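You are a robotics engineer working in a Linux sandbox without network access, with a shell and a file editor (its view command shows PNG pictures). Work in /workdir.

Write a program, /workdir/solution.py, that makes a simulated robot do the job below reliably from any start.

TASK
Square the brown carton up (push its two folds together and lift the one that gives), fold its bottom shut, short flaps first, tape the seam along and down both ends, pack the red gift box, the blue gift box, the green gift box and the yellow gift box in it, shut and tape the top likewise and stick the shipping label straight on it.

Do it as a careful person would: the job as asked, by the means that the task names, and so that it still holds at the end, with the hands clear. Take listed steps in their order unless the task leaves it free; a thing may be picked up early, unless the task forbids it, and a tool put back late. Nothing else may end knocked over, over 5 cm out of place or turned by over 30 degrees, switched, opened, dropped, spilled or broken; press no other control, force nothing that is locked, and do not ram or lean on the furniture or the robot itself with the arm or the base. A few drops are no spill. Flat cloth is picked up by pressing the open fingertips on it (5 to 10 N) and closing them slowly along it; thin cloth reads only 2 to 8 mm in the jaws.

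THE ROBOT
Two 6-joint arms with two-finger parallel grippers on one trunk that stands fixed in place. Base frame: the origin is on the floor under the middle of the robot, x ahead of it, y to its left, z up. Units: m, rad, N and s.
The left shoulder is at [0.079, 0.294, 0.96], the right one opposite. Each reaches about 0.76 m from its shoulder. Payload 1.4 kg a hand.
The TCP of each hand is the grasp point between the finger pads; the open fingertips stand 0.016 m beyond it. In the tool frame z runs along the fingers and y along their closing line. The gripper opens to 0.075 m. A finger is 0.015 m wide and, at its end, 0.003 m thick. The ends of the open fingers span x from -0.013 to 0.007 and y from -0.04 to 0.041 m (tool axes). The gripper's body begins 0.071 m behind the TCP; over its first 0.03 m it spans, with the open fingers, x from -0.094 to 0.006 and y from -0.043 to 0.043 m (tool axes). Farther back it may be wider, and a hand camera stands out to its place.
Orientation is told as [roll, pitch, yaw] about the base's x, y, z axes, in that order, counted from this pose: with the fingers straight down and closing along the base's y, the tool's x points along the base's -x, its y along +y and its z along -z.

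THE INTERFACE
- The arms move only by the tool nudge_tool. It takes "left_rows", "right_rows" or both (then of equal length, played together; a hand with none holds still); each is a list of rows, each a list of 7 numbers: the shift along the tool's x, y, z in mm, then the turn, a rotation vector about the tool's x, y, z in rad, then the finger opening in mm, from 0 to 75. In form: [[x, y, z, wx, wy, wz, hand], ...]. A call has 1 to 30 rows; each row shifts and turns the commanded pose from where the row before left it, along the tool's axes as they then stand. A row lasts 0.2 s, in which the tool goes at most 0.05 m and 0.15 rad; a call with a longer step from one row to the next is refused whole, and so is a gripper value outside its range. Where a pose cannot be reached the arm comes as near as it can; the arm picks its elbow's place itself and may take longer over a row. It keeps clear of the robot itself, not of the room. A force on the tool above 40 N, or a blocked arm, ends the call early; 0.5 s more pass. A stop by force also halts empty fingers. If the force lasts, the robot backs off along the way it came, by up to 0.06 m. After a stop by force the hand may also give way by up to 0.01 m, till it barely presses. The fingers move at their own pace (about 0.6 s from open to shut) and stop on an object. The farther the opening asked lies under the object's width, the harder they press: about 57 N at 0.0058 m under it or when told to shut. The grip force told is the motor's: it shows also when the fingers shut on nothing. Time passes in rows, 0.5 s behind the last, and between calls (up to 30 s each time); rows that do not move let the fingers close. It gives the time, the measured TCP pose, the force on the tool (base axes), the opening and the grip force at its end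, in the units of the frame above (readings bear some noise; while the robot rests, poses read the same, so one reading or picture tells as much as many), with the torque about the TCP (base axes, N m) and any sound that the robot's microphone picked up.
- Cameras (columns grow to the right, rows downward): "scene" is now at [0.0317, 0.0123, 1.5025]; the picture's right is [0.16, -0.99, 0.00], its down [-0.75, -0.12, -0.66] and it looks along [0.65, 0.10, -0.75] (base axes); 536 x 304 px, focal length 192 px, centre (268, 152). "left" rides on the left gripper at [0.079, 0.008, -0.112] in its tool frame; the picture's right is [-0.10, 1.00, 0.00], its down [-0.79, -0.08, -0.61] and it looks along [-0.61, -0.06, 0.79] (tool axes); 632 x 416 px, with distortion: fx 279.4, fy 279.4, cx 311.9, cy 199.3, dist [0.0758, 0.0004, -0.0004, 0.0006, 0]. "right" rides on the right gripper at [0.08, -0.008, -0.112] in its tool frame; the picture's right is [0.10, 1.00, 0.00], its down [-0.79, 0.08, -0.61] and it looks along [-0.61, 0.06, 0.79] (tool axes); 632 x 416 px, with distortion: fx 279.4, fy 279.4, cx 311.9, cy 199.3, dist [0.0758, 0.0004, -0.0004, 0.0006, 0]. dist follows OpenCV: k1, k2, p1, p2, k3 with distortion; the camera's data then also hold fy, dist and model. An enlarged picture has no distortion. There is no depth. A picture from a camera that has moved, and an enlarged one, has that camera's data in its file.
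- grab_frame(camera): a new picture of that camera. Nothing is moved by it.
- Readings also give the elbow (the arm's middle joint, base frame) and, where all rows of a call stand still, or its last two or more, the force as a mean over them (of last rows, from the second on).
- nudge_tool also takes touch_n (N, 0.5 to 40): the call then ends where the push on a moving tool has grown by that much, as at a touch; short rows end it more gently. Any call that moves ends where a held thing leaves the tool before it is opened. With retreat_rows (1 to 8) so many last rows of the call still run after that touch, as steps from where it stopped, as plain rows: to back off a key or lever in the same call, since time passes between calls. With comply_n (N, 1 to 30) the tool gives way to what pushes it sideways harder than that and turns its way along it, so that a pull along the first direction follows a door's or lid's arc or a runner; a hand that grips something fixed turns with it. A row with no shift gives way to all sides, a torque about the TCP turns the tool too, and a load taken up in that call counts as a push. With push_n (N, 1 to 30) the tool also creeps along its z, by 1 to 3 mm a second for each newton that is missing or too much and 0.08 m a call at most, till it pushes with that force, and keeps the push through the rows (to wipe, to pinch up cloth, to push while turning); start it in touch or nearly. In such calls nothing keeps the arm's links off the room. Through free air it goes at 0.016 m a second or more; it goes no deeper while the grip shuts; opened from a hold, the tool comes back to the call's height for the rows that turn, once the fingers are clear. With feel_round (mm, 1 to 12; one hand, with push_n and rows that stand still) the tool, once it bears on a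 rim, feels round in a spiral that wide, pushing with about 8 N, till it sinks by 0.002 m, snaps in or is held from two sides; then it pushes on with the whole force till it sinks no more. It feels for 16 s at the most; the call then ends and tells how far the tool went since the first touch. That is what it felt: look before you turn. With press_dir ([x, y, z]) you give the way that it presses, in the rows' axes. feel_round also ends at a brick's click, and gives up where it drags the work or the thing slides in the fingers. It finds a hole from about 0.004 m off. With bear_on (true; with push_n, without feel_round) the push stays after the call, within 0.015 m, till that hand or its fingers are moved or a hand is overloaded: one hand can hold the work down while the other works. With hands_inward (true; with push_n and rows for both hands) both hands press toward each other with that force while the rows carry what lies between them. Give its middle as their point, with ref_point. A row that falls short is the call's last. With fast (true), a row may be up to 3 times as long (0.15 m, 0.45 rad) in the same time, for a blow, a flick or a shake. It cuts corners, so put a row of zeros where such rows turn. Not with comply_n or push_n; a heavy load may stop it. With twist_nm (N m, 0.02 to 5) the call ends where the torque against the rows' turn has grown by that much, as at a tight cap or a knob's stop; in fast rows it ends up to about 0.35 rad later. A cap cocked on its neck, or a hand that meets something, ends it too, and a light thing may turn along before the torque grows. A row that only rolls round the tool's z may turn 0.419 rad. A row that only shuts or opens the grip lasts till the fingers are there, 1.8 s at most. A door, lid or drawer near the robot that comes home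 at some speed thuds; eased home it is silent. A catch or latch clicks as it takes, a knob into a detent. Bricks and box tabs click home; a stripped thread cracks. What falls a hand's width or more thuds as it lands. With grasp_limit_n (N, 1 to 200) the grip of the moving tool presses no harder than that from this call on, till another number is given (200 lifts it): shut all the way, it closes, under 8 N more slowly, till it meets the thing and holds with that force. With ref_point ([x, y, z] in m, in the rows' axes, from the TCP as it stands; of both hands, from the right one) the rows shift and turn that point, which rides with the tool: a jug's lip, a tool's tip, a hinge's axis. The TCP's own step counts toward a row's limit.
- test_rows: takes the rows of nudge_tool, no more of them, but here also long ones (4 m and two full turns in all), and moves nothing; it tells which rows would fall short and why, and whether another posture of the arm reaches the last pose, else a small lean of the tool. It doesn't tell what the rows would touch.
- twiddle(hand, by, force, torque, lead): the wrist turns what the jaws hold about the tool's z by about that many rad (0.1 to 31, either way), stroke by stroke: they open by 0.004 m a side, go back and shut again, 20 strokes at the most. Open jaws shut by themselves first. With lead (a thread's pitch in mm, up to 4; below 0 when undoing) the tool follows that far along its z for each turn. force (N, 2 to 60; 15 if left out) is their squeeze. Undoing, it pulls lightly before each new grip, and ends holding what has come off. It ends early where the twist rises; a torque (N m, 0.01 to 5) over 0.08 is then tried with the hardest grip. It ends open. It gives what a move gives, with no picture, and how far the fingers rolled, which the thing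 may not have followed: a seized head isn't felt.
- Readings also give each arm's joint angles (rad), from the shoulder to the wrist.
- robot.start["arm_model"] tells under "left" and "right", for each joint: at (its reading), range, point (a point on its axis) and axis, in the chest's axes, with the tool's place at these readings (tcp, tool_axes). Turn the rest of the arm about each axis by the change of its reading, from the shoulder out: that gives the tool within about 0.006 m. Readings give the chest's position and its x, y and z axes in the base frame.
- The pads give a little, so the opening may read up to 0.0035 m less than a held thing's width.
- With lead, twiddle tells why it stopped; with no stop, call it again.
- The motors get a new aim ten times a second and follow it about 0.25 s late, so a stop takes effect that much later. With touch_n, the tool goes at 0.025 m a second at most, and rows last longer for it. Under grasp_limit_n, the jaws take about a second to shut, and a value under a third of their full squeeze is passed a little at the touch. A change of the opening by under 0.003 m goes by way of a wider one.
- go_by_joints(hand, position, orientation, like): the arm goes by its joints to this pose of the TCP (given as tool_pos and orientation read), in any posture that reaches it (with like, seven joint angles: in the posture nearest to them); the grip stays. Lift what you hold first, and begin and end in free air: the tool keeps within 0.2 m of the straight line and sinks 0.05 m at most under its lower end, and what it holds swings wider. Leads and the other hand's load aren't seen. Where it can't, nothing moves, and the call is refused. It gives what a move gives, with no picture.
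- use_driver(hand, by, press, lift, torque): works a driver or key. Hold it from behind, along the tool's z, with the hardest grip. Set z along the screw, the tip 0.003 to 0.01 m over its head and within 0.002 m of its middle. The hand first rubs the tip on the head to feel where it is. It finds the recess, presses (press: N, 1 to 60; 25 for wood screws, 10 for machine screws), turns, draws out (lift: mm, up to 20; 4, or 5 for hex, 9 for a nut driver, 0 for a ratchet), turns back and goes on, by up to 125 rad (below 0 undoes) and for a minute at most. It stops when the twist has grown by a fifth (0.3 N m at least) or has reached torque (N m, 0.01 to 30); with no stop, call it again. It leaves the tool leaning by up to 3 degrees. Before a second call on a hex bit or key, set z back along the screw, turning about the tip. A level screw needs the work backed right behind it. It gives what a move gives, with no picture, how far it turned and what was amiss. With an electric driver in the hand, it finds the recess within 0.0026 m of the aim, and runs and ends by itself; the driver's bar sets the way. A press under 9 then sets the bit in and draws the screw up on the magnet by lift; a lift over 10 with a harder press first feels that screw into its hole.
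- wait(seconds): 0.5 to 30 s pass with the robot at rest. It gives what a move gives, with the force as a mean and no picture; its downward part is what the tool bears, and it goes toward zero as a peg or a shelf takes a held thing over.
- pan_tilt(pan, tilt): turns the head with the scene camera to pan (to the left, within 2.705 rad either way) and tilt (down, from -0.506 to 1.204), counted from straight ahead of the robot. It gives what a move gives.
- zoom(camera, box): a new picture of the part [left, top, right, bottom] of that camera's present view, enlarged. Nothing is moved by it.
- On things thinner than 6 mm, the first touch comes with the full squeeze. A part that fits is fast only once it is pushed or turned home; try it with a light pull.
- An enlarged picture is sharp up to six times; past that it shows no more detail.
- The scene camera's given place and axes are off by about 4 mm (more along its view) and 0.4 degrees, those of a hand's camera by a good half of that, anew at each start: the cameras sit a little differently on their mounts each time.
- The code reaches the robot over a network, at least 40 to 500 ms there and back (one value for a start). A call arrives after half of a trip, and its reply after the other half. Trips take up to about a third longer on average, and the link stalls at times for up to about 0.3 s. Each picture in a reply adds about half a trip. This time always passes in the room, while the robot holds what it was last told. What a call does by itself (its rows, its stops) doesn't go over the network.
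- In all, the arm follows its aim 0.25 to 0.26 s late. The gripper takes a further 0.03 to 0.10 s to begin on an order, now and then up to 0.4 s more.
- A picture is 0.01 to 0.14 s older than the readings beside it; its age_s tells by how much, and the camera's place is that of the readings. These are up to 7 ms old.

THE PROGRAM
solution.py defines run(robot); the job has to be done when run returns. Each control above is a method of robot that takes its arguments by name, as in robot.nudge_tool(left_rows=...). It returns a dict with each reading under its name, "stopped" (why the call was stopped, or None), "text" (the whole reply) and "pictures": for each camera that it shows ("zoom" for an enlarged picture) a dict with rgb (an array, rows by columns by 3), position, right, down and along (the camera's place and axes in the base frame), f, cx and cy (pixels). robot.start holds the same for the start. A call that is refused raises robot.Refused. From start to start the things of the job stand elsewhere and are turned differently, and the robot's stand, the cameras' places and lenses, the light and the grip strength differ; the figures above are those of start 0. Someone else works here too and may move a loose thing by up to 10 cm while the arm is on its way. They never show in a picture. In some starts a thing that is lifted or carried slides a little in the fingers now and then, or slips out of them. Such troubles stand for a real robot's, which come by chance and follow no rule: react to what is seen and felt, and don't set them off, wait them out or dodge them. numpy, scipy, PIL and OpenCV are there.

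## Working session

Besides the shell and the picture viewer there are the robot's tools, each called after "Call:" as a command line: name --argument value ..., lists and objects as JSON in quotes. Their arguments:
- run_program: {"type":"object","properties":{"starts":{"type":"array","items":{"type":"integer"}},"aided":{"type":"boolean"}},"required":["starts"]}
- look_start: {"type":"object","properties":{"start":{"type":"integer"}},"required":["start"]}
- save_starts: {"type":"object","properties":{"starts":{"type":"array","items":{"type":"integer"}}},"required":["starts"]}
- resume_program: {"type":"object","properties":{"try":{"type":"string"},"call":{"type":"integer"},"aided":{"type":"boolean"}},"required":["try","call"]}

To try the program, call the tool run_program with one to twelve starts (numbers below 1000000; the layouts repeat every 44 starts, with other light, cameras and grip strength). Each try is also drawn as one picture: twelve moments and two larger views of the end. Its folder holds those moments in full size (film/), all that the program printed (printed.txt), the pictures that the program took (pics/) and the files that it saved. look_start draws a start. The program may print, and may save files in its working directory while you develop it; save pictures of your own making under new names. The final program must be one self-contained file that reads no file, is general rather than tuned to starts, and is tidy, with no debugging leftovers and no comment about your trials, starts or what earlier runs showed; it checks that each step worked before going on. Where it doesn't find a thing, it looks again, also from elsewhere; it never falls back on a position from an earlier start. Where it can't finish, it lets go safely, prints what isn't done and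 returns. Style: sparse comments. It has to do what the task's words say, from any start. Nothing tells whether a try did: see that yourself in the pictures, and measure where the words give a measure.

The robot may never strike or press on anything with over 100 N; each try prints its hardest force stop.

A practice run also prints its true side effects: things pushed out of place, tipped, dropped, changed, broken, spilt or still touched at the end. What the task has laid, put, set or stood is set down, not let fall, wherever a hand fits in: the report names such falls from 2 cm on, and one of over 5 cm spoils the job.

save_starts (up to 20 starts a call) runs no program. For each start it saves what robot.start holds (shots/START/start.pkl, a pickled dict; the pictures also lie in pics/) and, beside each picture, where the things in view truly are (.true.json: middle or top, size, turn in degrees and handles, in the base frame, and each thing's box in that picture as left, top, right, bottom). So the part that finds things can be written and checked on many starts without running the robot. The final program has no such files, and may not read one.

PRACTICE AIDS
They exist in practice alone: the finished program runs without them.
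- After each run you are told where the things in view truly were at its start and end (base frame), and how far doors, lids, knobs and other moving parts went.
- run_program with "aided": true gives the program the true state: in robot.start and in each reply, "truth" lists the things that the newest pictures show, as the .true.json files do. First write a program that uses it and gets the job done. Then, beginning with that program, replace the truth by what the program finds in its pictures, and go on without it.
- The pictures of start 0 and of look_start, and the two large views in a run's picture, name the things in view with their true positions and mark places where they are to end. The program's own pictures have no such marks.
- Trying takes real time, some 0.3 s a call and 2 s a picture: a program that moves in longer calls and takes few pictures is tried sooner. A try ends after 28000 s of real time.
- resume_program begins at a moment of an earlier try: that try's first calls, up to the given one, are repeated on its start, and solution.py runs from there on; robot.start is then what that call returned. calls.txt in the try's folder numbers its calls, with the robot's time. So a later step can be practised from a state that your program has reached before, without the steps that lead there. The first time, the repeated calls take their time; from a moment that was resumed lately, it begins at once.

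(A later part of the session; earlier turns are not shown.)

```bash
cd /workdir && cat src/p5_job.py src/p6_gifts.py
```

```text
# ---------------------------------------------------------------- the bench

PARK = both(lambda s: pose([0.33, 0.36 * SIDE[s], 1.17], rot(Y, -60) @ DOWN))


class Bench(Body):
    """The robot with what it knows of the things on the table."""

    def __init__(self, robot):
        super().__init__(robot)
        self.eyes = Eyes(robot, self)
        self.flat = self.box = self.gun = self.label = self.place = None
        self.gifts, self.leaflet = {}, []
        self.upper, self.lower, self.corner = OPEN, OPEN, 90

    def carton(self):
        return [apply(self.flat, FLAT_BLOCK)] if self.box is None else list(apply(self.box, carton_parts(self.upper, self.lower)))

    def fittings(self):
        return [*apply(self.gun, GUN_BLOCKS), apply(self.label, FEEDER), *self.leaflet]

    def things(self, but=None):
        return self.fittings() + [apply(T, GIFT_BLOCK) for colour, T in self.gifts.items() if colour != but]

    def park(self, *sides):
        away = {s: PARK[s] for s in sides or [s for s, arm in self.arms.items() if not arm.push.any()] if apart(self.arms[s].goal, PARK[s])[0] > 0.03}
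        if away:
            self.hop(TABLE + (0.15 if self.box is None else 0.3), **away)

    def find(self, name, finder, colour, z, size, last=None):
        """Looks where a thing was, then at each patch of its colour, then again with the head turned."""
        found = None if last is None else finder(self.eyes.zoom(last[:3, 3], size))
        for pan in (0, 0.45, -0.45):
            if found is None:
                self.park()
                self.eyes.face(pan)
                spots = [p for p in (blob.mean(0) for blob in self.eyes.scene.blobs(colour, z)) if near_robot(p)]
                found = next((T for p in spots[:6] if (T := finder(self.eyes.zoom(p, size))) is not None), None)
                if pan:
                    self.eyes.face()
        if found is None:
            raise Trouble(f"the {name} is not to be seen")
        return found

    def find_flat(self):
        self.flat = self.find("carton", flat_in, "card", TABLE, 0.23, self.flat)
        return self.flat

    def find_gun(self):
        self.gun = self.find("tape gun", gun_in, "red", GUN_HEIGHT, 0.21, self.gun)

    def find_label(self):
        self.label = self.find("label", label_in, "paper", LABEL_HEIGHT, 0.1, self.label)

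    def find_gift(self, colour):
        finder = lambda view: gift_in(view, colour, where=lambda T: room(T[None, :3, 3], apply(self.gun, GUN_BLOCKS)) > 0.01)
        self.gifts[colour] = self.find(colour + " gift box", finder, "whole " + colour, TABLE + 0.016, 0.07, self.gifts.get(colour))
        return self.gifts[colour]

    def find_box(self, hands_free=True):
        look = lambda border: carton_in(self.eyes.zoom(np.concatenate(self.carton()), border), self.box, self.upper, self.lower)
        found = look(0.03) or look(0.13)
        if found is None and hands_free:
            found = self.find("carton", lambda view: carton_in(view, self.box, self.upper, self.lower), "card", self.box[2, 3], 0.27)
        if found is not None:
            self.box, self.corner, self.seen_flaps = found
        return found is not None

    def survey(self):
        self.find_flat()
        self.flat = self.eyes.calibrate_head(self.eyes.zoom(apply(self.flat, FLAT)), self.flat)
        for arm, other in ((self.left, self.right), (self.right, self.left)):
            if not any(self.calibrate(arm, other) for _ in range(3)):
                raise Trouble(f"the {arm.side} hand's camera does not agree with the head's")
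        self.find_gun()
        self.find_label()
        for colour in COLOURS:
            self.find_gift(colour)
        self.leaflet = leaflet_in(self.eyes.scene, self.things() + self.carton())
        self.front, self.wall = table_edges_in(self.eyes.scene, np.array([T[:3, 3] for T in self.gifts.values()]))
        self.choose_place()

    def calibrate(self, arm, other):
        flat, views = self.flat, []
        for T in viewpoints(arm, flat[:3, 3], arm_balls(other.side, other.at, 75)):
            self.swing(**{arm.side: T}, rest=2)
            views.append(self.eyes.look(arm.side))
        self.park(arm.side)
        return apart(flat, self.find_flat())[0] < 0.004 and self.eyes.calibrate_arm(arm, views, flat)

    def choose_place(self):
        area = np.concatenate([grid((-0.122, 0.122), (-0.185, 0.185), 0.03), grid((-0.03, 0.06), (-0.27, -0.185), 0.03)])

        def cost(T):
            free = min(room(apply(T, area), self.fittings()) - 0.025, room(apply(T, area), self.leaflet) - 0.05)
            return 1.5 * abs(T[0, 3] - 0.42) + abs(T[1, 3] + 0.07) + 10 * max(0, -free)

        self.place = min((level(x, y, TABLE, 0) for x in np.arange(0.37, 0.44, 0.01) for y in np.arange(-0.09, 0.1, 0.01)), key=cost)


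# ---------------------------------------------------------------- gift boxes

def hold_of(pitch, along=0.0, roll=0.0, flip=0):
    return pose(R=rot(Z, flip)) @ tip([along, 0, -0.002], rot(X, roll) @ rot(Y, pitch) @ DOWN)


# Pitch and place of the hold, and the berth along and across the carton, that leave room for the hand and its camera.
BERTHS = {"red": ((-20, -0.012), 0.055, 0.036), "blue": ((-20, -0.012), 0.055, -0.034),
          "green": ((10, 0.02), -0.04, 0.036), "yellow": ((10, 0.02), -0.04, -0.034)}
FINGER_ROOM = grid((-0.045, 0.045), (-0.06, 0.06), count=6)
CARRY = TABLE + 0.085


class Packer(Bench):
    def fits_hand(self, hand, colour, jaw=75):
        if self.left.margin(hand, shifted(hand, 0.05 * Z)) < 0.05:
            return False
        spheres = arm_balls("left", hand, jaw)
        return (min(spheres[:, 2] - spheres[:, 3]) > TABLE + 0.002 and max(spheres[:, 1] + spheres[:, 3]) < self.wall
                and room(spheres, self.things(colour) + self.carton()[1:]) > 0.002)

    def packing_hold(self, colour, T):
        holds = ((*BERTHS[colour][0], roll, flip) for roll in (0, -6, 6) for flip in (0, 180))
        return next((hold for hold in holds if self.fits_hand(T @ hold_of(*hold), colour)), None)

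    def ready(self, colour, T):
        return apply(T, GIFT_BLOCK)[:, 1].min() > self.place[1, 3] + 0.28 and self.packing_hold(colour, T) is not None

    def free_spots(self, colour):
        """Places at the left of the table where a gift box may wait, the outermost first."""
        xs = np.arange(max(0.28, self.front + 0.06), 0.55, 0.015)
        ys = np.arange(min(0.52, self.wall - 0.075), self.place[1, 3] + 0.31, -0.015)
        others = self.things(colour) + self.carton()
        fingers = np.concatenate([apply(T, FINGER_ROOM) for c, T in self.gifts.items() if c != colour])
        spots = sorted(itertools.product(xs, ys, (0, -30, -60, -90)), key=lambda s: -abs(s[0] - xs.mean()) - 0.7 * s[1] - s[2] / 2000)
        for x, y, yaw in spots:
            T = level(x, y, TABLE + GIFT[2] / 2, yaw)
            if (room(apply(T, FINGER_ROOM), others) > 0.008 and room(fingers, [apply(T, GIFT_BLOCK)]) > 0.004
                    and all(self.ready(colour, slid(T, d)) for d in ((0.008, 0.008, 0), (0, -0.008, 0)))):
                yield T

    def shifting_hold(self, colour, T, spot):
        holds = sorted(itertools.product(range(-40, 31, 10), (0, -0.018), (0, -8, 8), (0, 180)), key=lambda h: abs(h[0] + 8) - 1500 * h[1] + 4 * abs(h[2]))
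        return next((hold for hold in holds if self.fits_hand(T @ hold_of(*hold), colour) and self.fits_hand(spot @ hold_of(*hold[:2]), colour)), None)

    def travel_height(self):
        return TABLE + 0.12 if self.box is None else np.max(self.carton(), (0, 1))[2] + 0.06

    def pick(self, colour, choose):
        """Takes a gift box up with the hold that choose gives for it. Gives that hold, or None."""
        T, arm = self.gifts[colour], self.left
        if (hold := choose(T)) is None:
            return None
        self.hop(self.travel_height(), left=arm.eased(shifted(T @ hold_of(*hold), 0.07 * Z), 0.03), jaw=75, rest=2, grasp_limit_n=200)
        seen = gift_in(self.eyes.look("left"), colour, where=lambda other: apart(other, T)[0] < 0.06)
        seen = self.find_gift(colour) if seen is None else seen
        seen = self.gifts[colour] = level(*seen[:3, 3], yaw_of(T) + wrap(yaw_of(seen) - yaw_of(T), 180))
        hand = seen @ hold_of(*hold)
        if apart(seen, T)[0] > 0.018 or apart(seen, T)[1] > 8 or apart(arm.goal, hand)[0] > 0.1:
            return None
        self.move(left=shifted(hand, 0.03 * Z), speed=0.08, exact=True)
        self.settle("left")
        self.move(left=hand, speed=0.04, exact=True)
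        if not 48 < self.grip("left", 0, grasp_limit_n=35) < 62:
            self.grip("left", 75, grasp_limit_n=200)
        self.move(left=arm.eased(raised(hand, CARRY), 0.03), speed=0.08)
        return hold if self.holds_gift() else None

    def holds_gift(self):
        return 48 < self.left.width < 62

    def put(self, hand, jaw):
        self.move(left=hand, speed=0.04)
        self.move(left=shifted(hand, -0.002 * Z), speed=0.02, push={"left": -2 * Z}, rest=2)
        self.grip("left", jaw, grasp_limit_n=200)
        self.move(left=shifted(hand, 0.04 * Z), speed=0.06)

    def shift(self, colour):
        """Sets a gift box on a free spot. Tells whether there was a way to try."""
        for spot in itertools.islice(self.free_spots(colour), 0, 12, 4):
            if self.shifting_hold(colour, self.gifts[colour], spot):
                hold = self.pick(colour, lambda T: self.shifting_hold(colour, T, spot))
                if hold:
                    hand = spot @ hold_of(*hold[:2])
                    self.hop(CARRY if self.box is None else self.travel_height(), left=raised(hand, CARRY), speed=0.12)
                    if self.holds_gift():
                        self.put(hand, 75)
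                        self.gifts[colour] = spot
                self.park()
                self.find_gift(colour)
                return True
        return False

    def pull(self, colour):
        """Draws a gift box nearer with the fingers hooked over its far edge. Tells whether there was a way to try."""
        T, others = self.gifts[colour], self.things(colour) + self.carton()
        heading = deg(np.arctan2(T[1, 3] - 0.3, T[0, 3] - 0.06))
        twist = wrap(heading - yaw_of(T), 180)
        edge = max(apply(T, GIFT / 2 * [(1, 0, 1), (-1, 0, 1), (0, 1, 1), (0, -1, 1)]), key=lambda p: unit((p - T[:3, 3])[:2]) @ [cos(heading), sin(heading)])
        hooks = (pose(edge, rot(Z, heading) @ rot(Y, -lean)) @ tip([0.005 if spin else 0.01, 0, -0.016], rot(Z, spin) @ DOWN)
                 for lean in range(30, 71, 5) for spin in (0, -90, 90))
        hook = next((H for H in hooks if self.fits_hand(H, colour, 0) and self.left.margin(shifted(H, 0.012 * H[:3, 2])) > 0.03), None)
        for length, aside in itertools.product((0.14, 0.1, 0.07, 0.04), np.sign(twist) * vec(15, 0, 35, -20) if hook is not None else ()):
            way = [-s * length * vec(cos(heading + aside), sin(heading + aside), 0) for s in np.linspace(0.25, 1, 4)]
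            if self.left.margin(shifted(hook, way[-1])) > 0.03 and all(
                    room(apply(T, FINGER_ROOM * [0.9, 0.5, 1]) + d, others) > 0.008 and self.fits_hand(shifted(hook, d), colour, 0) for d in way):
                self.hop(self.travel_height(), left=shifted(hook, 0.03 * Z), jaw=0, exact=True)
                self.move(left=hook, speed=0.03, exact=True)
                self.move(left=[shifted(hook, d) for d in way], speed=0.04)
                self.gifts[colour] = shifted(T, way[-1])
                self.park()
                self.find_gift(colour)
                return True
        return False

    def clear_gifts(self):
        for _ in range(16):
            waiting = sorted((c for c in COLOURS if not self.ready(c, self.gifts[c])), key=lambda c: -self.gifts[c][1, 3])
            spare = sorted(set(COLOURS) - set(waiting), key=lambda c: self.gifts[c][1, 3])
            if not waiting or not (any(map(self.shift, waiting)) or any(map(self.pull, waiting)) or any(map(self.shift, spare))):
                return
```

```bash
cd /workdir && cat src/p7_fold.py src/p8_tape.py src/p9_job.py dev/debug.py dev/x4.py dev/mk.sh dev/n.sh
```

```text
# ---------------------------------------------------------------- folding

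LYING, BOTTOM_UP, ON_END, UPRIGHT = TABLE + vec(0.0785, 0.121, 0.1135, 0.0475)
TAPING_YAW = 25


class Folder(Packer):
    def bring_flat(self):
        for _ in range(9):
            self.park()
            flat = self.find_flat()
            if apart(flat, self.place)[0] < 0.012 and apart(flat, self.place)[1] < 4:
                return
            shift, twist = (self.place - flat)[:2, 3], np.clip(-yaw_of(flat), -45, 45)

            def hand(side, s, up=0.0):
                frame = level(*(flat[:2, 3] + s * shift), TABLE + 0.011 + up, twist * (s ** 1.5 - 0.5))
                spot = apply(frame, 0.095 * SIDE[side] * Y)
                return self.arms[side].eased(resting(spot, rot(X, -20 * SIDE[side]) @ rot(Y, np.interp(spot[0], (0.33, 0.55), (0, -35))) @ DOWN))

            self.hop(TABLE + 0.15, **both(lambda side: hand(side, 0, 0.025)), jaw=0)
            self.move(**both(lambda side: hand(side, 0)), speed=0.04, push=both(lambda side: -2 * Z))
            self.rub(3, **both(lambda side: [hand(side, s) for s in np.linspace(0, 1, 3 + int(norm(shift) / 0.03 + abs(twist) / 15))[1:]]), speed=0.04)
            self.move(**both(lambda side: hand(side, 1, 0.03)), speed=0.06)
            self.flat = slid(flat, (*shift, twist))
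        raise Trouble("the flat carton does not slide to the work place")

    def raise_fold(self, force):
        """The left hand stands against one fold; the right pushes the other toward it and lifts it."""
        F, R = self.flat, self.flat[:3, :3]
        stop = lambda y, z: F @ tip([0, y, z], rot(X, -35) @ DOWN)
        lifter = lambda y, z: F @ tip([0, y, z], rot(X, 30) @ DOWN)
        felt = lambda: [apply(inv(F), arm.end) for arm in (self.left, self.right)]

        def lift(angles, speed):
            pushes = np.interp(angles, (7, 20, 40, 60, 80), (force, 0.74 * force, 9, 4, 0))
            self.move(left=self.left.goal, right=[lifter(fold + 0.148 * (1 - cos(a)), 0.001 + 0.135 * sin(a)) for a in angles], speed=speed,
                      push={"left": [R @ vec(0, -0.7 * f * cos(a), -12) for f, a in zip(pushes, angles)],
                            "right": [R @ rot(X, -a) @ vec(0, f, 1.5) for f, a in zip(pushes, angles)]})
            return norm(self.right.miss) < 0.035

        self.hop(TABLE + 0.15, left=stop(0.203, 0.025), right=lifter(-0.207, 0.025), jaw={"left": 0, "right": 11}, exact=True)
        self.move(left=stop(0.203, 0), right=lifter(-0.207, 0.002), speed=0.03, push=both(lambda side: -2 * Z), rest=1)
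        (_, _, left_z), (_, _, right_z) = felt()
        self.move(left=[stop(0.2, left_z + 0.003), stop(0.186, left_z + 0.002)], right=[lifter(y, right_z) for y in (-0.203, -0.194)],
                  speed=0.02, push={"left": [0 * Y, R @ -Y], "right": [0 * Y, R @ Y]}, rest=1)
        self.move(left=stop(felt()[0][1], left_z), push={"left": R @ vec(0, -2, -12)})
        self.move(left=self.left.goal, right=[lifter(-0.194, right_z)] * 5, rest=2,
                  push={"left": R @ vec(0, -4, -12), "right": [R @ vec(0, f, -1) for f in range(3, 8)]})
        fold = felt()[1][1]
        self.move(left=self.left.goal, right=[lifter(fold, right_z)] * 6,
                  push={"left": [R @ vec(0, -0.7 * f, -12) for f in np.linspace(9, force, 6)], "right": [R @ vec(0, f, -1) for f in np.linspace(9, force, 6)]})
        return norm(self.right.miss) < 0.025 and lift((7, 12, 20), 0.025) and lift((30, 40, 50, 60), 0.04) and lift((70, 80, 90), 0.05)

    def overbend(self):
        """Leans the walls over the other way, so that they spring back to square."""
        F, pivot = self.flat, vec(0, -0.037, 0.003)
        wall = lambda a, off=0.003: F @ tip(pivot + rot(X, -a) @ vec(0, -0.135, -off), rot(X, 30) @ DOWN)
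        top = lambda a, up=0.0: F @ tip(pivot + vec(0, 0.06, 0.004 + up) + rot(X, -a) @ vec(0, -0.147, 0), rot(X, -35) @ DOWN)
        self.move(left=[F @ tip([0, y, z], rot(X, -35) @ DOWN) for y, z in ((0.2, 0.025), (0.215, 0.06), (0.28, 0.11), (0.28, 0.19))])
        self.move(left=top(118, 0.045), right=[wall(a) for a in (100, 110, 116)])
        self.move(left=[top(118), top(125)], speed=0.04)
        self.move(right=F @ tip([0, -0.14, 0.14], rot(X, 30) @ DOWN))
        self.move(left=[top(135), top(142)], speed=0.04, rest=20)
        self.move(left=[top(a) for a in (135, 125, 115, 105)] + [top(105, 0.04)], speed=0.06)

    def square(self):
        for force in (21, 24, 26, 19, 26):
            self.bring_flat()
            if self.raise_fold(force):
                self.overbend()
                self.box = self.flat @ pose([0, 0.07, LYING - TABLE], axes(-X, Y))
                self.park()
                self.find_box()
                return
            self.move(**both(lambda side: shifted(self.arms[side].goal, vec(0, 0.01 * SIDE[side], 0.05))), speed=0.06)
        raise Trouble("the carton does not open")

    def roll(self, axis, yaw):
        """Holds the carton by two walls, tips it forward by a quarter turn and sets it down with this axis at the given yaw."""
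        B = self.box
        across = B[:3, axis] * np.sign(B[1, axis])
        start = level(*B[:3, 3], deg(np.arctan2(across[1], across[0])) - 90)
        corners = apply(inv(start), np.concatenate(self.carton()))
        end = level(*self.stand(), 0, yaw - 90)

        def frame(angle, up):
            T = blend(start, end, angle / 90) @ pose(R=rot(Y, angle))
            return shifted(T, (TABLE + up - apply(T, corners)[:, 2].min()) * Z)

        def hand(side, style, angle, up=0.0, out=0.003):
            (lean, swing), s = style, SIDE[side]
            d = rot(Y, -swing - max(0, angle - sweep)) @ -Z
            return frame(angle, up) @ tip(s * (HALF[axis] + BOARD + out) * Y, axes(sin(lean) * d - cos(lean) * s * Y, d))

        def hands(angles, **where):
            return both(lambda s: [hand(s, styles[s][1], a, **where) for a in angles])

        def carry(angles, up, force, **options):
            self.move(**hands(angles, up=up), push=both(lambda s: [-force * SIDE[s] * frame(a, 0)[:3, 1] for a in angles]), **options)

        def ease(side, style):
            poses = [hand(side, style, a) for a in (30, 60, sweep)] + [hand(side, style, a, out=o) for a in (0, 90) for o in (0, 0.03)]
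            return min(0.2, self.arms[side].margin(*poses)) - (style[0] - 35) / 400, style

        # Where the wrists cannot turn all the way, the carton turns the rest between the fingertips as it is set down.
        for sweep in (90, 84, 78, 72, 66):
            styles = both(lambda s: max(ease(s, style) for style in itertools.product((35, 42, 50, 58), range(30, 76, 5))))
            if min(styles.values())[0] > 0.05:
                break
        clear = lambda angle, up: both(lambda s: [self.arms[s].eased(T, 0.06) for u in up for T in hands([angle], up=u, out=0.04)[s]])
        self.swing(**clear(0, (0.09, 0) if self.left.goal[2, 3] > 1 else (0,)), jaw=55)
        self.move(**hands([0]), speed=0.04)
        carry([0], 0, 12, rest=2)
        carry(np.linspace(0, sweep, 10), 0.018, 12, speed=0.08, spin=22)
        carry([sweep], 0, 8, speed=0.03)
        carry([90], -0.004, 4, speed=0.03, rest=2)
        self.move(**hands([90]), rest=1)
        self.move(**clear(90, (0,)), speed=0.05)
        self.box = frame(90, 0) @ inv(start) @ B
        self.box[:3, :3] = end[:3, :3] @ np.round(end[:3, :3].T @ self.box[:3, :3])
        self.find_box()

    def stand(self):
        return np.minimum(self.place[:2, 3] + [0, 0.05], [1, 0.04])

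    def turn_bottom_up(self):
        self.roll(0, 90)

    def crease_short_flaps(self, most):
        B = slid(self.box, (0, 0, -90))

        def hands(angles, off=0.006):
            return both(lambda s: [self.arms[s].eased(B @ tip(
                vec(0, SIDE[s] * 0.1118, HINGE[0]) + rot(X, SIDE[s] * a) @ vec(0, SIDE[s] * off, 0.055),
                axes(rot(X, -SIDE[s] * np.interp(a, (0, 60, 135), (50, 40, 20))) @ -Z, SIDE[s] * Y)), 0.03) for a in angles])

        self.swing(**hands([0], 0.06), jaw=0)
        self.move(**hands([0], 0.02), speed=0.08)
        self.move(**hands([0, 15, 30, 45]), speed=0.04)
        self.move(**hands(np.linspace(60, most, 7)), speed=0.05, rest=40)
        self.move(**hands([125, 100, 75, 55]), speed=0.08)
        self.upper = vec(80, 0, 80, 0)

    def wedge(self, z):
        return self.left.eased(self.box @ tip([0, 0.048, z], rot(X, -12) @ axes(-Z, Y)), 0.03)

    def turn_for_taping(self):
        """Wedges the left fingers between the short flaps, which holds both down, and turns the carton by them."""
        self.move(**both(lambda s: self.arms[s].eased(shifted(self.arms[s].goal, vec(0, 0.08 * SIDE[s], 0.06)))))
        self.park("right")
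        self.find_box()
        self.swing(left=self.wedge(0.14), jaw=45)
        self.move(left=self.wedge(0.052), speed=0.06, exact=True)
        self.grip("left", 66)
        self.move(left=self.wedge(0.028), speed=0.02, exact=True)
        hold, goal = inv(self.box) @ self.left.goal, level(*self.stand(), self.box[2, 3], TAPING_YAW)
        self.move(left=[blend(self.box, goal, s) @ hold for s in np.linspace(0, 1, 8)[1:]], speed=0.06, spin=20, exact=True)
        self.box, self.upper = goal, vec(90, 0, 90, 0)
        self.find_box(hands_free=False)

    def on_flap(self, side, inward, up, tilt=45, along=0.0):
        s = SIDE[side]
        return self.arms[side].eased(self.box @ tip([along, s * (0.0767 - inward), HINGE[1] + up], rot(X, -s * tilt) @ rot(Y, 14 * s - 18) @ DOWN))

    def on_edge(self, side, angle, up=0.0):
        return self.on_flap(side, FLAP * sin(angle) + 0.014, FLAP * cos(angle) + up, 60, -0.03 * (side == "left"))

    def fold_long_flap(self, side, angles, rest=0):
        """Leads a long flap over by pressing on its edge, which also keeps the carton from sliding."""
        def push(angle):
            down = min(9.0, 4 / max(sin(angle), 0.01))
            return self.box[:3, :3] @ vec(0, -SIDE[side] * (4 - down * sin(angle)) / cos(angle), -down)

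        if angles[0] == 0:
            self.move(**{side: self.on_edge(side, 0, 0.018)})
            self.move(**{side: self.on_edge(side, 0)}, speed=0.03, push={side: -9 * Z})
        self.move(**{side: [self.on_edge(side, a) for a in angles[1:]]}, speed=0.03, push={side: [push(a) for a in angles[1:]]}, rest=rest)

    def straddle(self, up):
        return self.left.eased(self.box @ resting([-0.07, 0, HINGE[1] + 0.002 + up], rot(Z, -45) @ rot(Y, -50) @ DOWN))

    def fold_long_flaps(self):
        self.swing(right=self.on_flap("right", -0.04, 0.1, 60), jaw=0)
        self.fold_long_flap("right", (0, 10, 20, 30, 40, 48))
        self.grip("left", 50)
        self.move(left=[shifted(self.left.goal, 0.05 * Z), self.wedge(0.145)])
        self.swing(left=[self.on_flap("left", -0.04, 0.115), self.on_flap("left", -0.04, 0.1, 60, -0.03)], jaw=0)
        self.fold_long_flap("right", (48, 60, 70, 80, 88), rest=20)
        self.move(right=[self.on_edge("right", 65), self.on_edge("right", 45, 0.015), self.on_flap("right", 0.04, 0.06, along=0.03)], speed=0.08)
        self.move(right=[self.on_flap("right", *at, along=0.03) for at in ((0.037, 0.03), (0.043, 0.005))], speed=0.04, push={"right": [-2 * Z, -7 * Z]})
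        self.upper = vec(90, 0, 90, 90)
        self.find_box(hands_free=False)
        self.fold_long_flap("left", (0, 10, 20, 30, 40, 50, 60, 70, 80, 86), rest=20)
        self.move(left=[self.on_edge("left", 65), self.on_edge("left", 45, 0.015)], speed=0.08)
        self.swing(left=self.straddle(0.07), jaw=75)
        self.move(left=self.straddle(0), speed=0.04, push={"left": -10 * Z}, rest=2)
        self.swing(right=[self.on_flap("right", 0, 0.06), self.on_flap("right", -0.1, 0.06)])
        self.upper = SHUT
        self.park("right")
        self.find_box(hands_free=False)


# ---------------------------------------------------------------- taping

GRASP = vec(-0.04, -0.018, 0)
GUN_HOLD = tip(GRASP - 0.02 * Z, rot(Y, -40) @ DOWN)
END = HALF[0] + BOARD


class Taper(Folder):
    def hold_gun(self, hold):
        self.hold = hold
        self.right.bear(3.8, apply(inv(hold), 0.015 * X), apply(inv(hold), ROLLER))

    def take_gun(self):
        self.find_gun()
        hand = self.gun @ GUN_HOLD
        self.swing(right=shifted(hand, 0.08 * Z), jaw=60, exact=True)
        self.move(right=hand, speed=0.05, exact=True)
        self.settle("right")
        self.grip("right", 0)
        self.hold_gun(GUN_HOLD)
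        self.move(right=shifted(hand, 0.1 * Z), speed=0.06)

    def see_gun(self):
        """Takes from one picture how the gun sits in the hand and where the carton stands."""
        T = self.right.at @ inv(self.hold)
        view = self.eyes.zoom(np.concatenate([*apply(T, GUN_BLOCKS), *self.carton()]), 0.015)
        view.hidden |= cv2.dilate(view.cover(apply(T, GUN_BLOCKS)), None, iterations=8)
        found = carton_in(view, self.box, self.upper, self.lower)
        if found is not None:
            self.box = found[0]
        view.hidden = view.blank()
        view.hide(arm_balls("left", self.left.at, self.left.width))
        seen = held_gun_in(view, T, GRASP)
        if seen is not None:
            self.hold_gun(inv(seen) @ self.right.at)
        return seen is not None, found is not None

    def seam(self):
        """The middle of the shut flaps, with x toward the robot."""
        return level(*apply(self.box, (HINGE[1] + BOARD / 2) * Z), yaw_of(self.box) + 180)

    def gun_at(self, roller, pitch):
        return self.seam() @ pose(roller, axes(Y, vec(-cos(pitch), 0, -sin(pitch)))) @ pose(-ROLLER) @ self.hold

    def run_roller(self, stations):
        """Presses the roller along stations (place along, height, slope of the surface, pitch, force), mending its way at each."""
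        arm, R = self.right, self.seam()[:3, :3]
        for u, w, slope, pitch, press in stations:
            along, _, out = rot(Y, slope).T
            arm.goal = arm.at
            self.move(right=self.gun_at(vec(u, 0, w) + 0.012 * out + self.felt, pitch), speed=0.02, spin=12, rest=1,
                      push={"right": R @ (self.drag[0] * along + self.drag[1] * Y - press * out)})
            miss = arm.miss @ R
            self.drag = np.clip(self.drag - vec(50 * miss @ along, 35 * miss[1]), -2.5, 2.5)
            if slope % 90 == 0:
                self.felt = np.clip(self.felt + 0.7 * (miss @ out) * out, -0.01, 0.01)


class Job(Taper):
    def steps(self):
        return [("survey", self.survey), ("clear", self.clear_gifts), ("square", self.square), ("roll", self.turn_bottom_up),
                ("short", lambda: self.crease_short_flaps(148)), ("wedge", self.turn_for_taping), ("long", self.fold_long_flaps)]


# ================================================================ development only
import pickle, os, inspect, copy, time as _time
np.set_printoptions(precision=4, suppress=True, linewidth=170)
def note(*a):
    with open('notes.txt', 'a') as f: print(*a, file=f)
def dump(name, o):
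    with open(name, 'ab') as f: pickle.dump(o, f)
def fm(v, k=1000): return '(' + ' '.join(f'{x * k:.0f}' for x in v) + ')'
def caller():
    skip = {'hop', 'rub', 'carry', 'lift', 'send', 'move', 'swing', 'settle', 'grip', 'caller', 'call', '_send', '_view', 'look', 'zoom', 'view', '<lambda>', '<dictcomp>', 'both'}
    f = inspect.currentframe()
    while f.f_code.co_name in skip: f = f.f_back
    return f'{f.f_code.co_name}:{f.f_lineno}'
def true_box(truth):
    T = {t['name'].replace('brown carton', '').strip(): t for t in truth}
    W = dict(left=vec(-.1118, 0, 0), right=vec(.1118, 0, 0), front=vec(0, .0767, 0), back=vec(0, -.0767, 0))
    P, Q = [], []
    for n, w in W.items():
        k = '' if n == 'front' else n + ' wall'
        if k in T: P.append(w); Q.append(T[k]['centre'])
        for e, s in (('top', 1), ('bottom', -1)):
            if f'{n} {e} flap' in T: P.append(w + s * Z * (.042 if w[0] else .0455)); Q.append(T[f'{n} {e} flap']['pivot'])
    if len(P) < 3: return None
    P, Q = np.array(P), np.array(Q)
    if np.linalg.svd(P - P.mean(0))[1][1] < .01: return None
    R = Rotation.align_vectors(Q - Q.mean(0), P - P.mean(0))[0].as_matrix()
    return pose(Q.mean(0) - R @ P.mean(0), R)
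def brief(truth):
    B = true_box(truth); T = {t['name'].replace('brown carton ', ''): t for t in truth}
    o = '' if B is None else f'B{fm(B[:3, 3])} y{wrap(yaw_of(B) - 30, 180) + 30 if abs(B[2, 0]) < .7 else wrap(deg(np.arctan2(B[1, 2], B[0, 2])), 180):.0f} t{deg(np.arccos(np.clip(B[2, 2], -1, 1))):.0f}'
    w = [T[k]['now'] for k in ('left wall', 'right wall') if k in T]
    if w: o += f' w{w[0]:.0f}'
    for e in ('bottom', 'top'):
        a = [T.get(f'{n} {e} flap') for n in ('left', 'right', 'front', 'back')]
        if any(t and abs(t['now']) > 2 for t in a): o += f' {e[0]}[' + ' '.join(f"{t['now']:.0f}" if t else '-' for t in a) + ']'
    return o
class Spy:
    def __init__(s, robot):
        s._r = robot; s.start = robot.start; s.Refused = robot.Refused; s.last = robot.start; s.calls = 0; s.time = robot.start.get('time', 0)
    def __getattr__(s, n):
        def call(**k):
            r = getattr(s._r, n)(**k); s.calls += 1; s.last = r; s.time = r.get('time', s.time)
            for l in r['text'].split('\n') if n in ('nudge_tool', 'wait') else ():
                if l and not l.startswith(('time', 'left_', 'right_', 'chest', 'head', 'left joints allow', 'right joints allow', 'stops so far')): note('   >', l[:200])
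            return r
        return call
    truth = property(lambda s: {t['name']: t for t in s.last.get('truth', [])})
SPY = None
def spy(robot):
    global SPY
    SPY = Spy(robot); return SPY
class _P(pickle.Pickler):
    def persistent_id(s, o):
        if o is SPY: return 'SPY'
        if isinstance(o, type) and globals().get(o.__name__) is o and o.__name__ != 'Rotation': return o.__name__
class _U(pickle.Unpickler):
    def persistent_load(s, n): return globals()[n]
def save_state(job, k):
    r = SPY.wait(seconds=0.5)
    with open(f"state_{r['time']:.2f}_{r['left_tool_pos'][0]:.3f}.pkl", 'wb') as f: _P(f).dump((k, SPY.calls, job))
def load_state(start):
    import glob
    f = sorted(glob.glob(f"/workdir/runs/*/state_*.pkl"), key=lambda f: (round(abs(float(f[:-4].split('_')[-2]) - start['time']) + 50 * abs(float(f[:-4].split('_')[-1]) - start['left_tool_pos'][0]), 2), -os.path.getmtime(f)))[0]
    k, SPY.calls, job = _U(open(f, 'rb')).load(); note('resumed', f, start['time'])
    return k, job
def run(robot, upto=99):
    robot = spy(robot)
    first, job = load_state(robot.start) if robot.start['time'] > 1 else (0, Job(robot))
    for k, (name, step) in list(enumerate(job.steps()))[first:UPTO]:
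        if k > first: save_state(job, k)
        note(f'== {k} {name} @{SPY.calls} {SPY.time:.0f}s')
        try: step()
        except Exception as e:
            import traceback
            note('FAILED', name, repr(e), '' if isinstance(e, Trouble) else traceback.format_exc()); print('FAILED', name, e)
            job.eyes.zoom(vec(.43, 0, .8), .25); return
    if UPTO > first: save_state(job, UPTO)
    note(f'== end @{SPY.calls} {SPY.time:.0f}s'); after(job)
UPTO = 99
def after(job): pass
def _patch():
    send, view = Body.send, Eyes.view
    def _send(self, rows, **o):
        ok = send(self, rows, **o); out = []
        for s in rows:
            a = self.arms[s]
            out.append(f"{s[0]}{fm(a.end)} e{fm(a.end - apply(a.goal, a.push_at))} F{fm(a.force, 1)} w{a.width:.0f}")
        note(f' #{SPY.calls} {SPY.time:.0f}s {caller()}', ' '.join(out), brief(SPY.last.get('truth', [])))
        dump('moves.pkl', dict(call=SPY.calls, time=SPY.time, by=caller(), arms={s: dict(a.__dict__) for s, a in self.arms.items()}, truth=SPY.last.get('truth', []), rows=rows))
        return ok
    def _view(self, picture, camera):
        v = view(self, picture, camera)
        dump('views.pkl', dict(call=SPY.calls, by=caller(), camera=camera, picture=picture, white=self.white[camera], T=v.T, hidden=np.packbits(v.hidden), arms={s: dict(a.__dict__) for s, a in self.body.arms.items()}, truth=SPY.last.get('truth', [])))
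        return v
    Body.send, Eyes.view = _send, _view
_patch()
def after(job): job.eyes.look('left')
_fb=Bench.find_box
def fb(s,*a,**k):
    ok=_fb(s,*a,**k); T=true_box(SPY.last.get('truth',[]))
    note('   box',ok,fm(s.box[:3,3]),f'{yaw_of(s.box):.0f} c{s.corner:.0f}',fm(s.seen_flaps,1) if ok else '','|',brief(SPY.last.get('truth',[]))); return ok
Bench.find_box=fb
_f=Bench.find
def ff(s,name,*a,**k):
    T=_f(s,name,*a,**k)
    if isinstance(T,np.ndarray): note('   found',name,fm(T[:3,3]),f'{yaw_of(T):.0f}')
    return T
Bench.find=ff
def true_gun(truth):
    g={t['name']:t for t in truth}.get('red tape gun')
    if g:
        c=np.array(g['centre']); z=vec(sin(g['yaw'])*sin(g['tilt']),-cos(g['yaw'])*sin(g['tilt']),cos(g['tilt']))
        d=c-g['handles'][0]; up=deg(np.arcsin(d[2]/norm(d)))-10.8*sin(g['tilt']); x=vec(cos(g['yaw'])*cos(up),sin(g['yaw'])*cos(up),sin(up))
        side=unit(np.cross(x,Z)); k=np.clip(cos(g['tilt'])/cos(up),-1,1)
        return pose(c,axes(side*np.sqrt(1-k*k)+np.cross(side,x)*k,x))
def true_seam(truth):
    B=true_box(truth)
    return None if B is None else level(*B[:2,3],B[2,3]+.04725,wrap(yaw_of(B)-30,180)+210)
def gt(job,tag=''):
    t=SPY.last.get('truth',[]); a=job.right; S=job.seam(); G=inv(S)@a.at@inv(job.hold); g,s=true_gun(t),true_seam(t)
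    note('  ##',tag,fm(apply(G,ROLLER)),f'p{deg(np.arctan2(-G[2,0],-G[0,0])):.0f}','d',fm(getattr(job,'drag',vec(0)),10),'|',fm(apply(inv(s)@g,ROLLER)) if g is not None and s is not None else '')
def after(job):
    job.take_gun(); gt(job,'lifted'); note(SPY.truth.get('red tape gun'))
    job.swing(right=[shifted(job.right.goal,vec(0,.05,.15)),job.gun_at([-.14,0,.04],50)],speed=.15,exact=True)
    job.eyes.look('left'); gt(job,'hover'); note(job.see_gun()); gt(job,'seen')
    P=max(p for p in range(50,80) if job.right.margin(job.gun_at([-.145,0,-.045],p))>.08); note('P',P)
    job.move(right=[job.gun_at([-.155,0,.0],52),job.gun_at([-.145,0,-.04],P-1)],speed=.05,exact=True); gt(job,'behind')
    job.felt,job.drag=np.zeros(3),np.zeros(2)
    def go(L):
        for s in L: s=list(s); s[3]=max([p for p in range(30,int(s[3])+1) if job.right.margin(job.gun_at([s[0]-.012*(s[2]<0),0,s[1]+.012*(s[2]==0)],p))>.08],default=s[3]) if s[0]<0 else s[3]; job.run_roller([s]); gt(job,fm(s[:2]))
    def see(): r=job.see_gun(); gt(job,f'seen{r} box {fm(job.box[:3,3])} {yaw_of(job.box):.0f}')
    job.felt=vec(.003,-.004,.006)
    go([(-END,w,-90,P,f) for w,f in ((-.04,5),(-.032,5),(-.022,5),(-.012,5),(-.004,3))])
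    go([(-END,.02,-90,P,0)]); job.drag[0]=0; job.felt=vec(.003,-.004,.006)
    go([(-.097,.008,0,P,0)]); job.drag[0]=0; job.felt=vec(.003,-.004,.006)
    go([(u,0,0,P-2,5.5) for u in (-.097,-.085,-.072,-.06)]); see()
    if job.right.miss[2]<-.012: return
    S=lambda h:job.left.eased(job.seam()@resting([0,-.06,h],rot(Z,180)@rot(X,-40)@axes(-Z,Y)))
    job.move(left=job.straddle(.03),speed=.05)
    job.swing(left=[shifted(job.straddle(.04),vec(-.03,.12,0)),shifted(S(.05),.04*Y)])
    job.move(left=[S(.02),S(0)],push=dict(left=[0*Z,-14*Z]),speed=.04); see()
    go([(u,0,0,np.interp(u,(-.05,.1),(P-8,42)),5.5) for u in np.arange(-.04,.101,.02)])
    see()
    go([(.108,0,0,40,4),(END,0,45,39,1)]+[(END,w,90,38,5) for w in (-.004,-.014,-.024,-.034,-.044,-.054)])
    see()
    for p in (43,47,51,55,59):
        job.heard=''; go([(END,-.056,90,p,4)])
        if 'snap' in job.heard: break
    job.move(right=[job.gun_at([.16,0,-.05],45),job.gun_at([.16,0,.05],45)],speed=.05)
    job.swing(right=job.gun_at([.0,.2,.05],45)); job.move(left=S(.04),speed=.05); job.park('left'); job.find_box(False)
    cam=lambda p,at,x:pose(p,axes(at-p,x))@inv(camera_mount('left'))
    F=apply(job.seam(),[-.11,0,-.03])
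    C=[cam(F+rot(Z,25+a)@vec(d*cos(e),0,d*sin(e)),F+o,rot(Z,b)@X) for a in (50,65) for d in (.2,.25) for e in (30,45) for b in range(0,360,20) for o in (0*X,.08*X)]
    C=[T for T in C if job.left.margin(T)>.1 and room(arm_balls('left',T,75),job.things()+job.carton())>.02]; note(len(C))
    if C: job.swing(left=[shifted(C[0],vec(0,.05,.05)),C[0]],rest=2); job.eyes.look('left'); job.park('left')
    job.eyes.face(0,1.2); job.eyes.face(-1.2,1.2)
#!/bin/bash
# mk.sh extra files...: builds solution.py
cd /workdir; cat src/p*.py dev/debug.py "$@" > solution.py
cd /workdir; R=$(ls -d runs/* | tail -1); grep -v "^ #.*run_roller\|take_gun\|^{" $R/notes.txt | sed 's/ gun (.*//; s/ t\[.*//; s/t180 w9. //' | cut -c1-160 | tail -n +${1:-1}
```

```bash
cd /workdir && ls runs | tail -5 && ls runs/041_start1 runs/041_start1/pics runs/040_start1 runs/040_start1/film && cat runs/040_start1/notes.txt | grep -v "^ #[0-9]" | cut -c1-170 | head -90
```

```text
037_start1
038_start1
039_start1
040_start1
041_start1
runs/040_start1:
calls.txt
film
film.png
moves.pkl
notes.txt
pics
printed.txt
solution.py
views.pkl

runs/040_start1/film:
00_478s.png
01_478s.png
02_504s.png
03_504s.png
04_504s.png
05_533s.png
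06_533s.png
07_562s.png
08_562s.png
09_562s.png
10_569s.png
11_569s.png

runs/041_start1:
calls.txt
film
film.png
moves.pkl
notes.txt
pics
printed.txt
solution.py
views.pkl

runs/041_start1/pics:
330_zoom.json
330_zoom.png
332_left.json
332_left.png
335_scene.json
335_scene.png
337_scene.json
337_scene.png
resumed /workdir/runs/035_start1/state_478.90_0.355.pkl 478.9
== end @231 479s
   found tape gun (486 -476 769) 11
  ## lifted (5 538 -41) p0 d (0) | (12 539 -41)
{'name': 'red tape gun', 'centre': [0.485, -0.481, 0.867], 'size': [0.307, 0.125, 0.058], 'yaw': 10.0, 'tilt': 0, 'foot_top_z': [0.837, 0.896], 'handles': [[0.396, -0.515
  ## hover (-135 4 27) p51 d (0) | (-135 -4 16)
(True, True)
  ## seen (-135 -8 26) p52 d (0) | (-136 -6 16)
P 63
  ## behind (-141 5 -50) p63 d (0) | (-141 12 -61)
  ## (-114 -40) (-125 3 -41) p63 d (4 -2) | (-132 12 -49)
  ## (-114 -32) (-121 2 -36) p65 d (9 -5) | (-133 12 -47)
   > heard: rip
  ## (-114 -22) (-109 -12 -20) p65 d (11 -2) | (-126 11 -27)
   > heard: rip
  ## (-114 -12) (-109 -12 -7) p64 d (12 1) | (-126 11 -14)
  ## (-114 -4) (-111 -11 0) p62 d (13 3) | (-125 10 -7)
  ## (-114 20) (-112 -3 28) p60 d (12 3) | (-125 19 20)
  ## (-97 8) (-94 0 22) p63 d (-0 1) | (-106 21 14)
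  ## (-97 0) (-90 -1 17) p62 d (-2 0) | (-103 19 12)
  ## (-85 0) (-90 -1 17) p60 d (2 -1) | (-105 19 12)
  ## (-72 0) (-79 -2 17) p59 d (7 -2) | (-93 16 12)
   > heard: rip
  ## (-60 0) (-61 -2 16) p60 d (9 -2) | (-77 15 12)
  ## seen(True, True) box (401 -8 861) 29 (-72 12 17) p60 d (9 -2) | (-77 15 12)
  ## seen(True, True) box (405 -15 861) 29 (-70 4 17) p61 d (9 -2) | (-71 6 11)
   > heard: rip, rip
  ## (-40 0) (-40 -1 15) p53 d (10 -3) | (-44 0 11)
   > heard: rip
  ## (-20 0) (-18 -4 15) p51 d (11 -3) | (-23 -3 12)
   > heard: rip
  ## (0 0) (1 -5 14) p50 d (12 -3) | (-3 -7 12)
   > heard: rip
  ## (20 0) (22 -5 14) p48 d (12 -3) | (15 -7 12)
   > heard: rip
  ## (40 0) (42 -4 13) p47 d (13 -3) | (36 -6 12)
   > heard: rip
  ## (60 0) (65 -5 12) p45 d (12 -2) | (59 -8 11)
   > heard: rip, rip
  ## (80 0) (83 -5 12) p43 d (12 -2) | (77 -9 12)
   > heard: rip
  ## (100 0) (102 -4 11) p42 d (13 -2) | (96 -8 11)
  ## seen(True, True) box (404 -13 861) 26 (98 2 11) p42 d (13 -2) | (96 -8 11)
  ## (108 0) (111 -4 13) p39 d (13 -2) | (110 -15 11)
  ## (114 0) (145 1 -20) p45 d (-5 -3) | (146 -12 -23)
   > heard: rip
  ## (114 -4) (126 4 -7) p38 d (-6 -6) | (127 -8 -12)
  ## (114 -14) (126 -2 -12) p37 d (-6 -7) | (128 -12 -18)
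   > heard: rip
  ## (114 -24) (125 -3 -22) p37 d (-5 -7) | (127 -15 -29)
  ## (114 -34) (126 -3 -33) p37 d (-5 -8) | (127 -15 -39)
   > heard: rip
  ## (114 -44) (125 -3 -42) p37 d (-4 -8) | (126 -16 -48)
  ## (114 -54) (125 -4 -52) p37 d (-3 -8) | (128 -17 -60)
  ## seen(True, True) box (410 -16 861) 29 (128 -15 -53) p37 d (-3 -8) | (128 -17 -60)
  ## (114 -56) (128 -9 -55) p43 d (-3 -6) | (126 -12 -59)
  ## (114 -56) (127 -9 -53) p46 d (-2 -5) | (127 -10 -58)
   > heard: snap
  ## (114 -56) (127 -9 -52) p50 d (-0 -3) | (127 -10 -57)
```

View /workdir/runs/041_start1/pics/330_zoom.png

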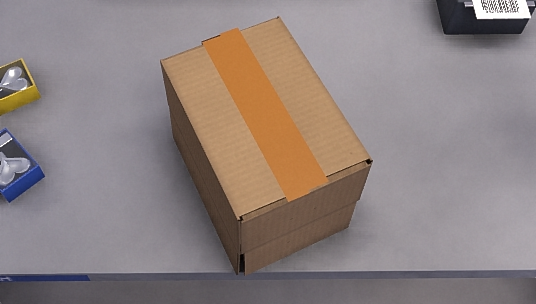

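```bash
cd /workdir && cat dev/mont.py && python3 -c "
from PIL import Image
im=Image.open('runs/041_start1/pics/330_zoom.png').crop((200,130,400,290)).resize((1000,800),Image.LANCZOS); im.save('m.png')"; cat runs/041_start1/printed.txt | tail -30; cat runs/040_start1/printed.txt | tail
```

```text
#!/usr/bin/env python3
import sys, cv2, numpy as np, os
# usage: mont.py cols scale files...
cols=int(sys.argv[1]); sc=float(sys.argv[2]); fs=sys.argv[3:]
ims=[]
for f in fs:
    crop=None
    if '@' in f: f,c=f.split('@'); crop=[int(v) for v in c.split(',')]
    im=cv2.imread(f)
    if crop: im=im[crop[1]:crop[3],crop[0]:crop[2]]
    im=cv2.resize(im,None,fx=sc,fy=sc,interpolation=cv2.INTER_CUBIC if sc>1 else cv2.INTER_AREA)
    lab=os.path.basename(f)[:-4]
    if len(set(os.path.dirname(g) for g in fs))>1: lab=f.split('/')[-3]+' '+lab
    cv2.putText(im,lab,(3,12),cv2.FONT_HERSHEY_SIMPLEX,0.42,(0,0,0),3);cv2.putText(im,lab,(3,12),cv2.FONT_HERSHEY_SIMPLEX,0.42,(0,255,255),1)
    ims.append(im)
h=max(i.shape[0] for i in ims); w=max(i.shape[1] for i in ims)
rows=(len(ims)+cols-1)//cols
M=np.zeros((rows*h,cols*w,3),np.uint8)
for k,i in enumerate(ims): M[k//cols*h:k//cols*h+i.shape[0],k%cols*w:k%cols*w+i.shape[1]]=i
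cv2.imwrite(os.environ.get('O','/workdir/m.png'),M); print(M.shape)
                                                  ~~~~~^^^^^
  File "solution.py", line 1439, in after
    job.swing(right=job.gun_at([.0,.2,.05],45)); job.move(left=S(.04),speed=.05); job.park('left'); job.find_box(False)
    ~~~~~~~~~^^^^^^^^^^^^^^^^^^^^^^^^^^^^^^^^^^
  File "solution.py", line 385, in swing
    return self.move(**{s: p[1:] for s, p in steps.items()}, speed=speed, spin=41, **options)
           ~~~~~~~~~^^^^^^^^^^^^^^^^^^^^^^^^^^^^^^^^^^^^^^^^^^^^^^^^^^^^^^^^^^^^^^^^^^^^^^^^^
  File "solution.py", line 342, in move
    raise Trouble(f"the {s} hand cannot reach its work")
<run_path>.Trouble: the right hand cannot reach its work
```

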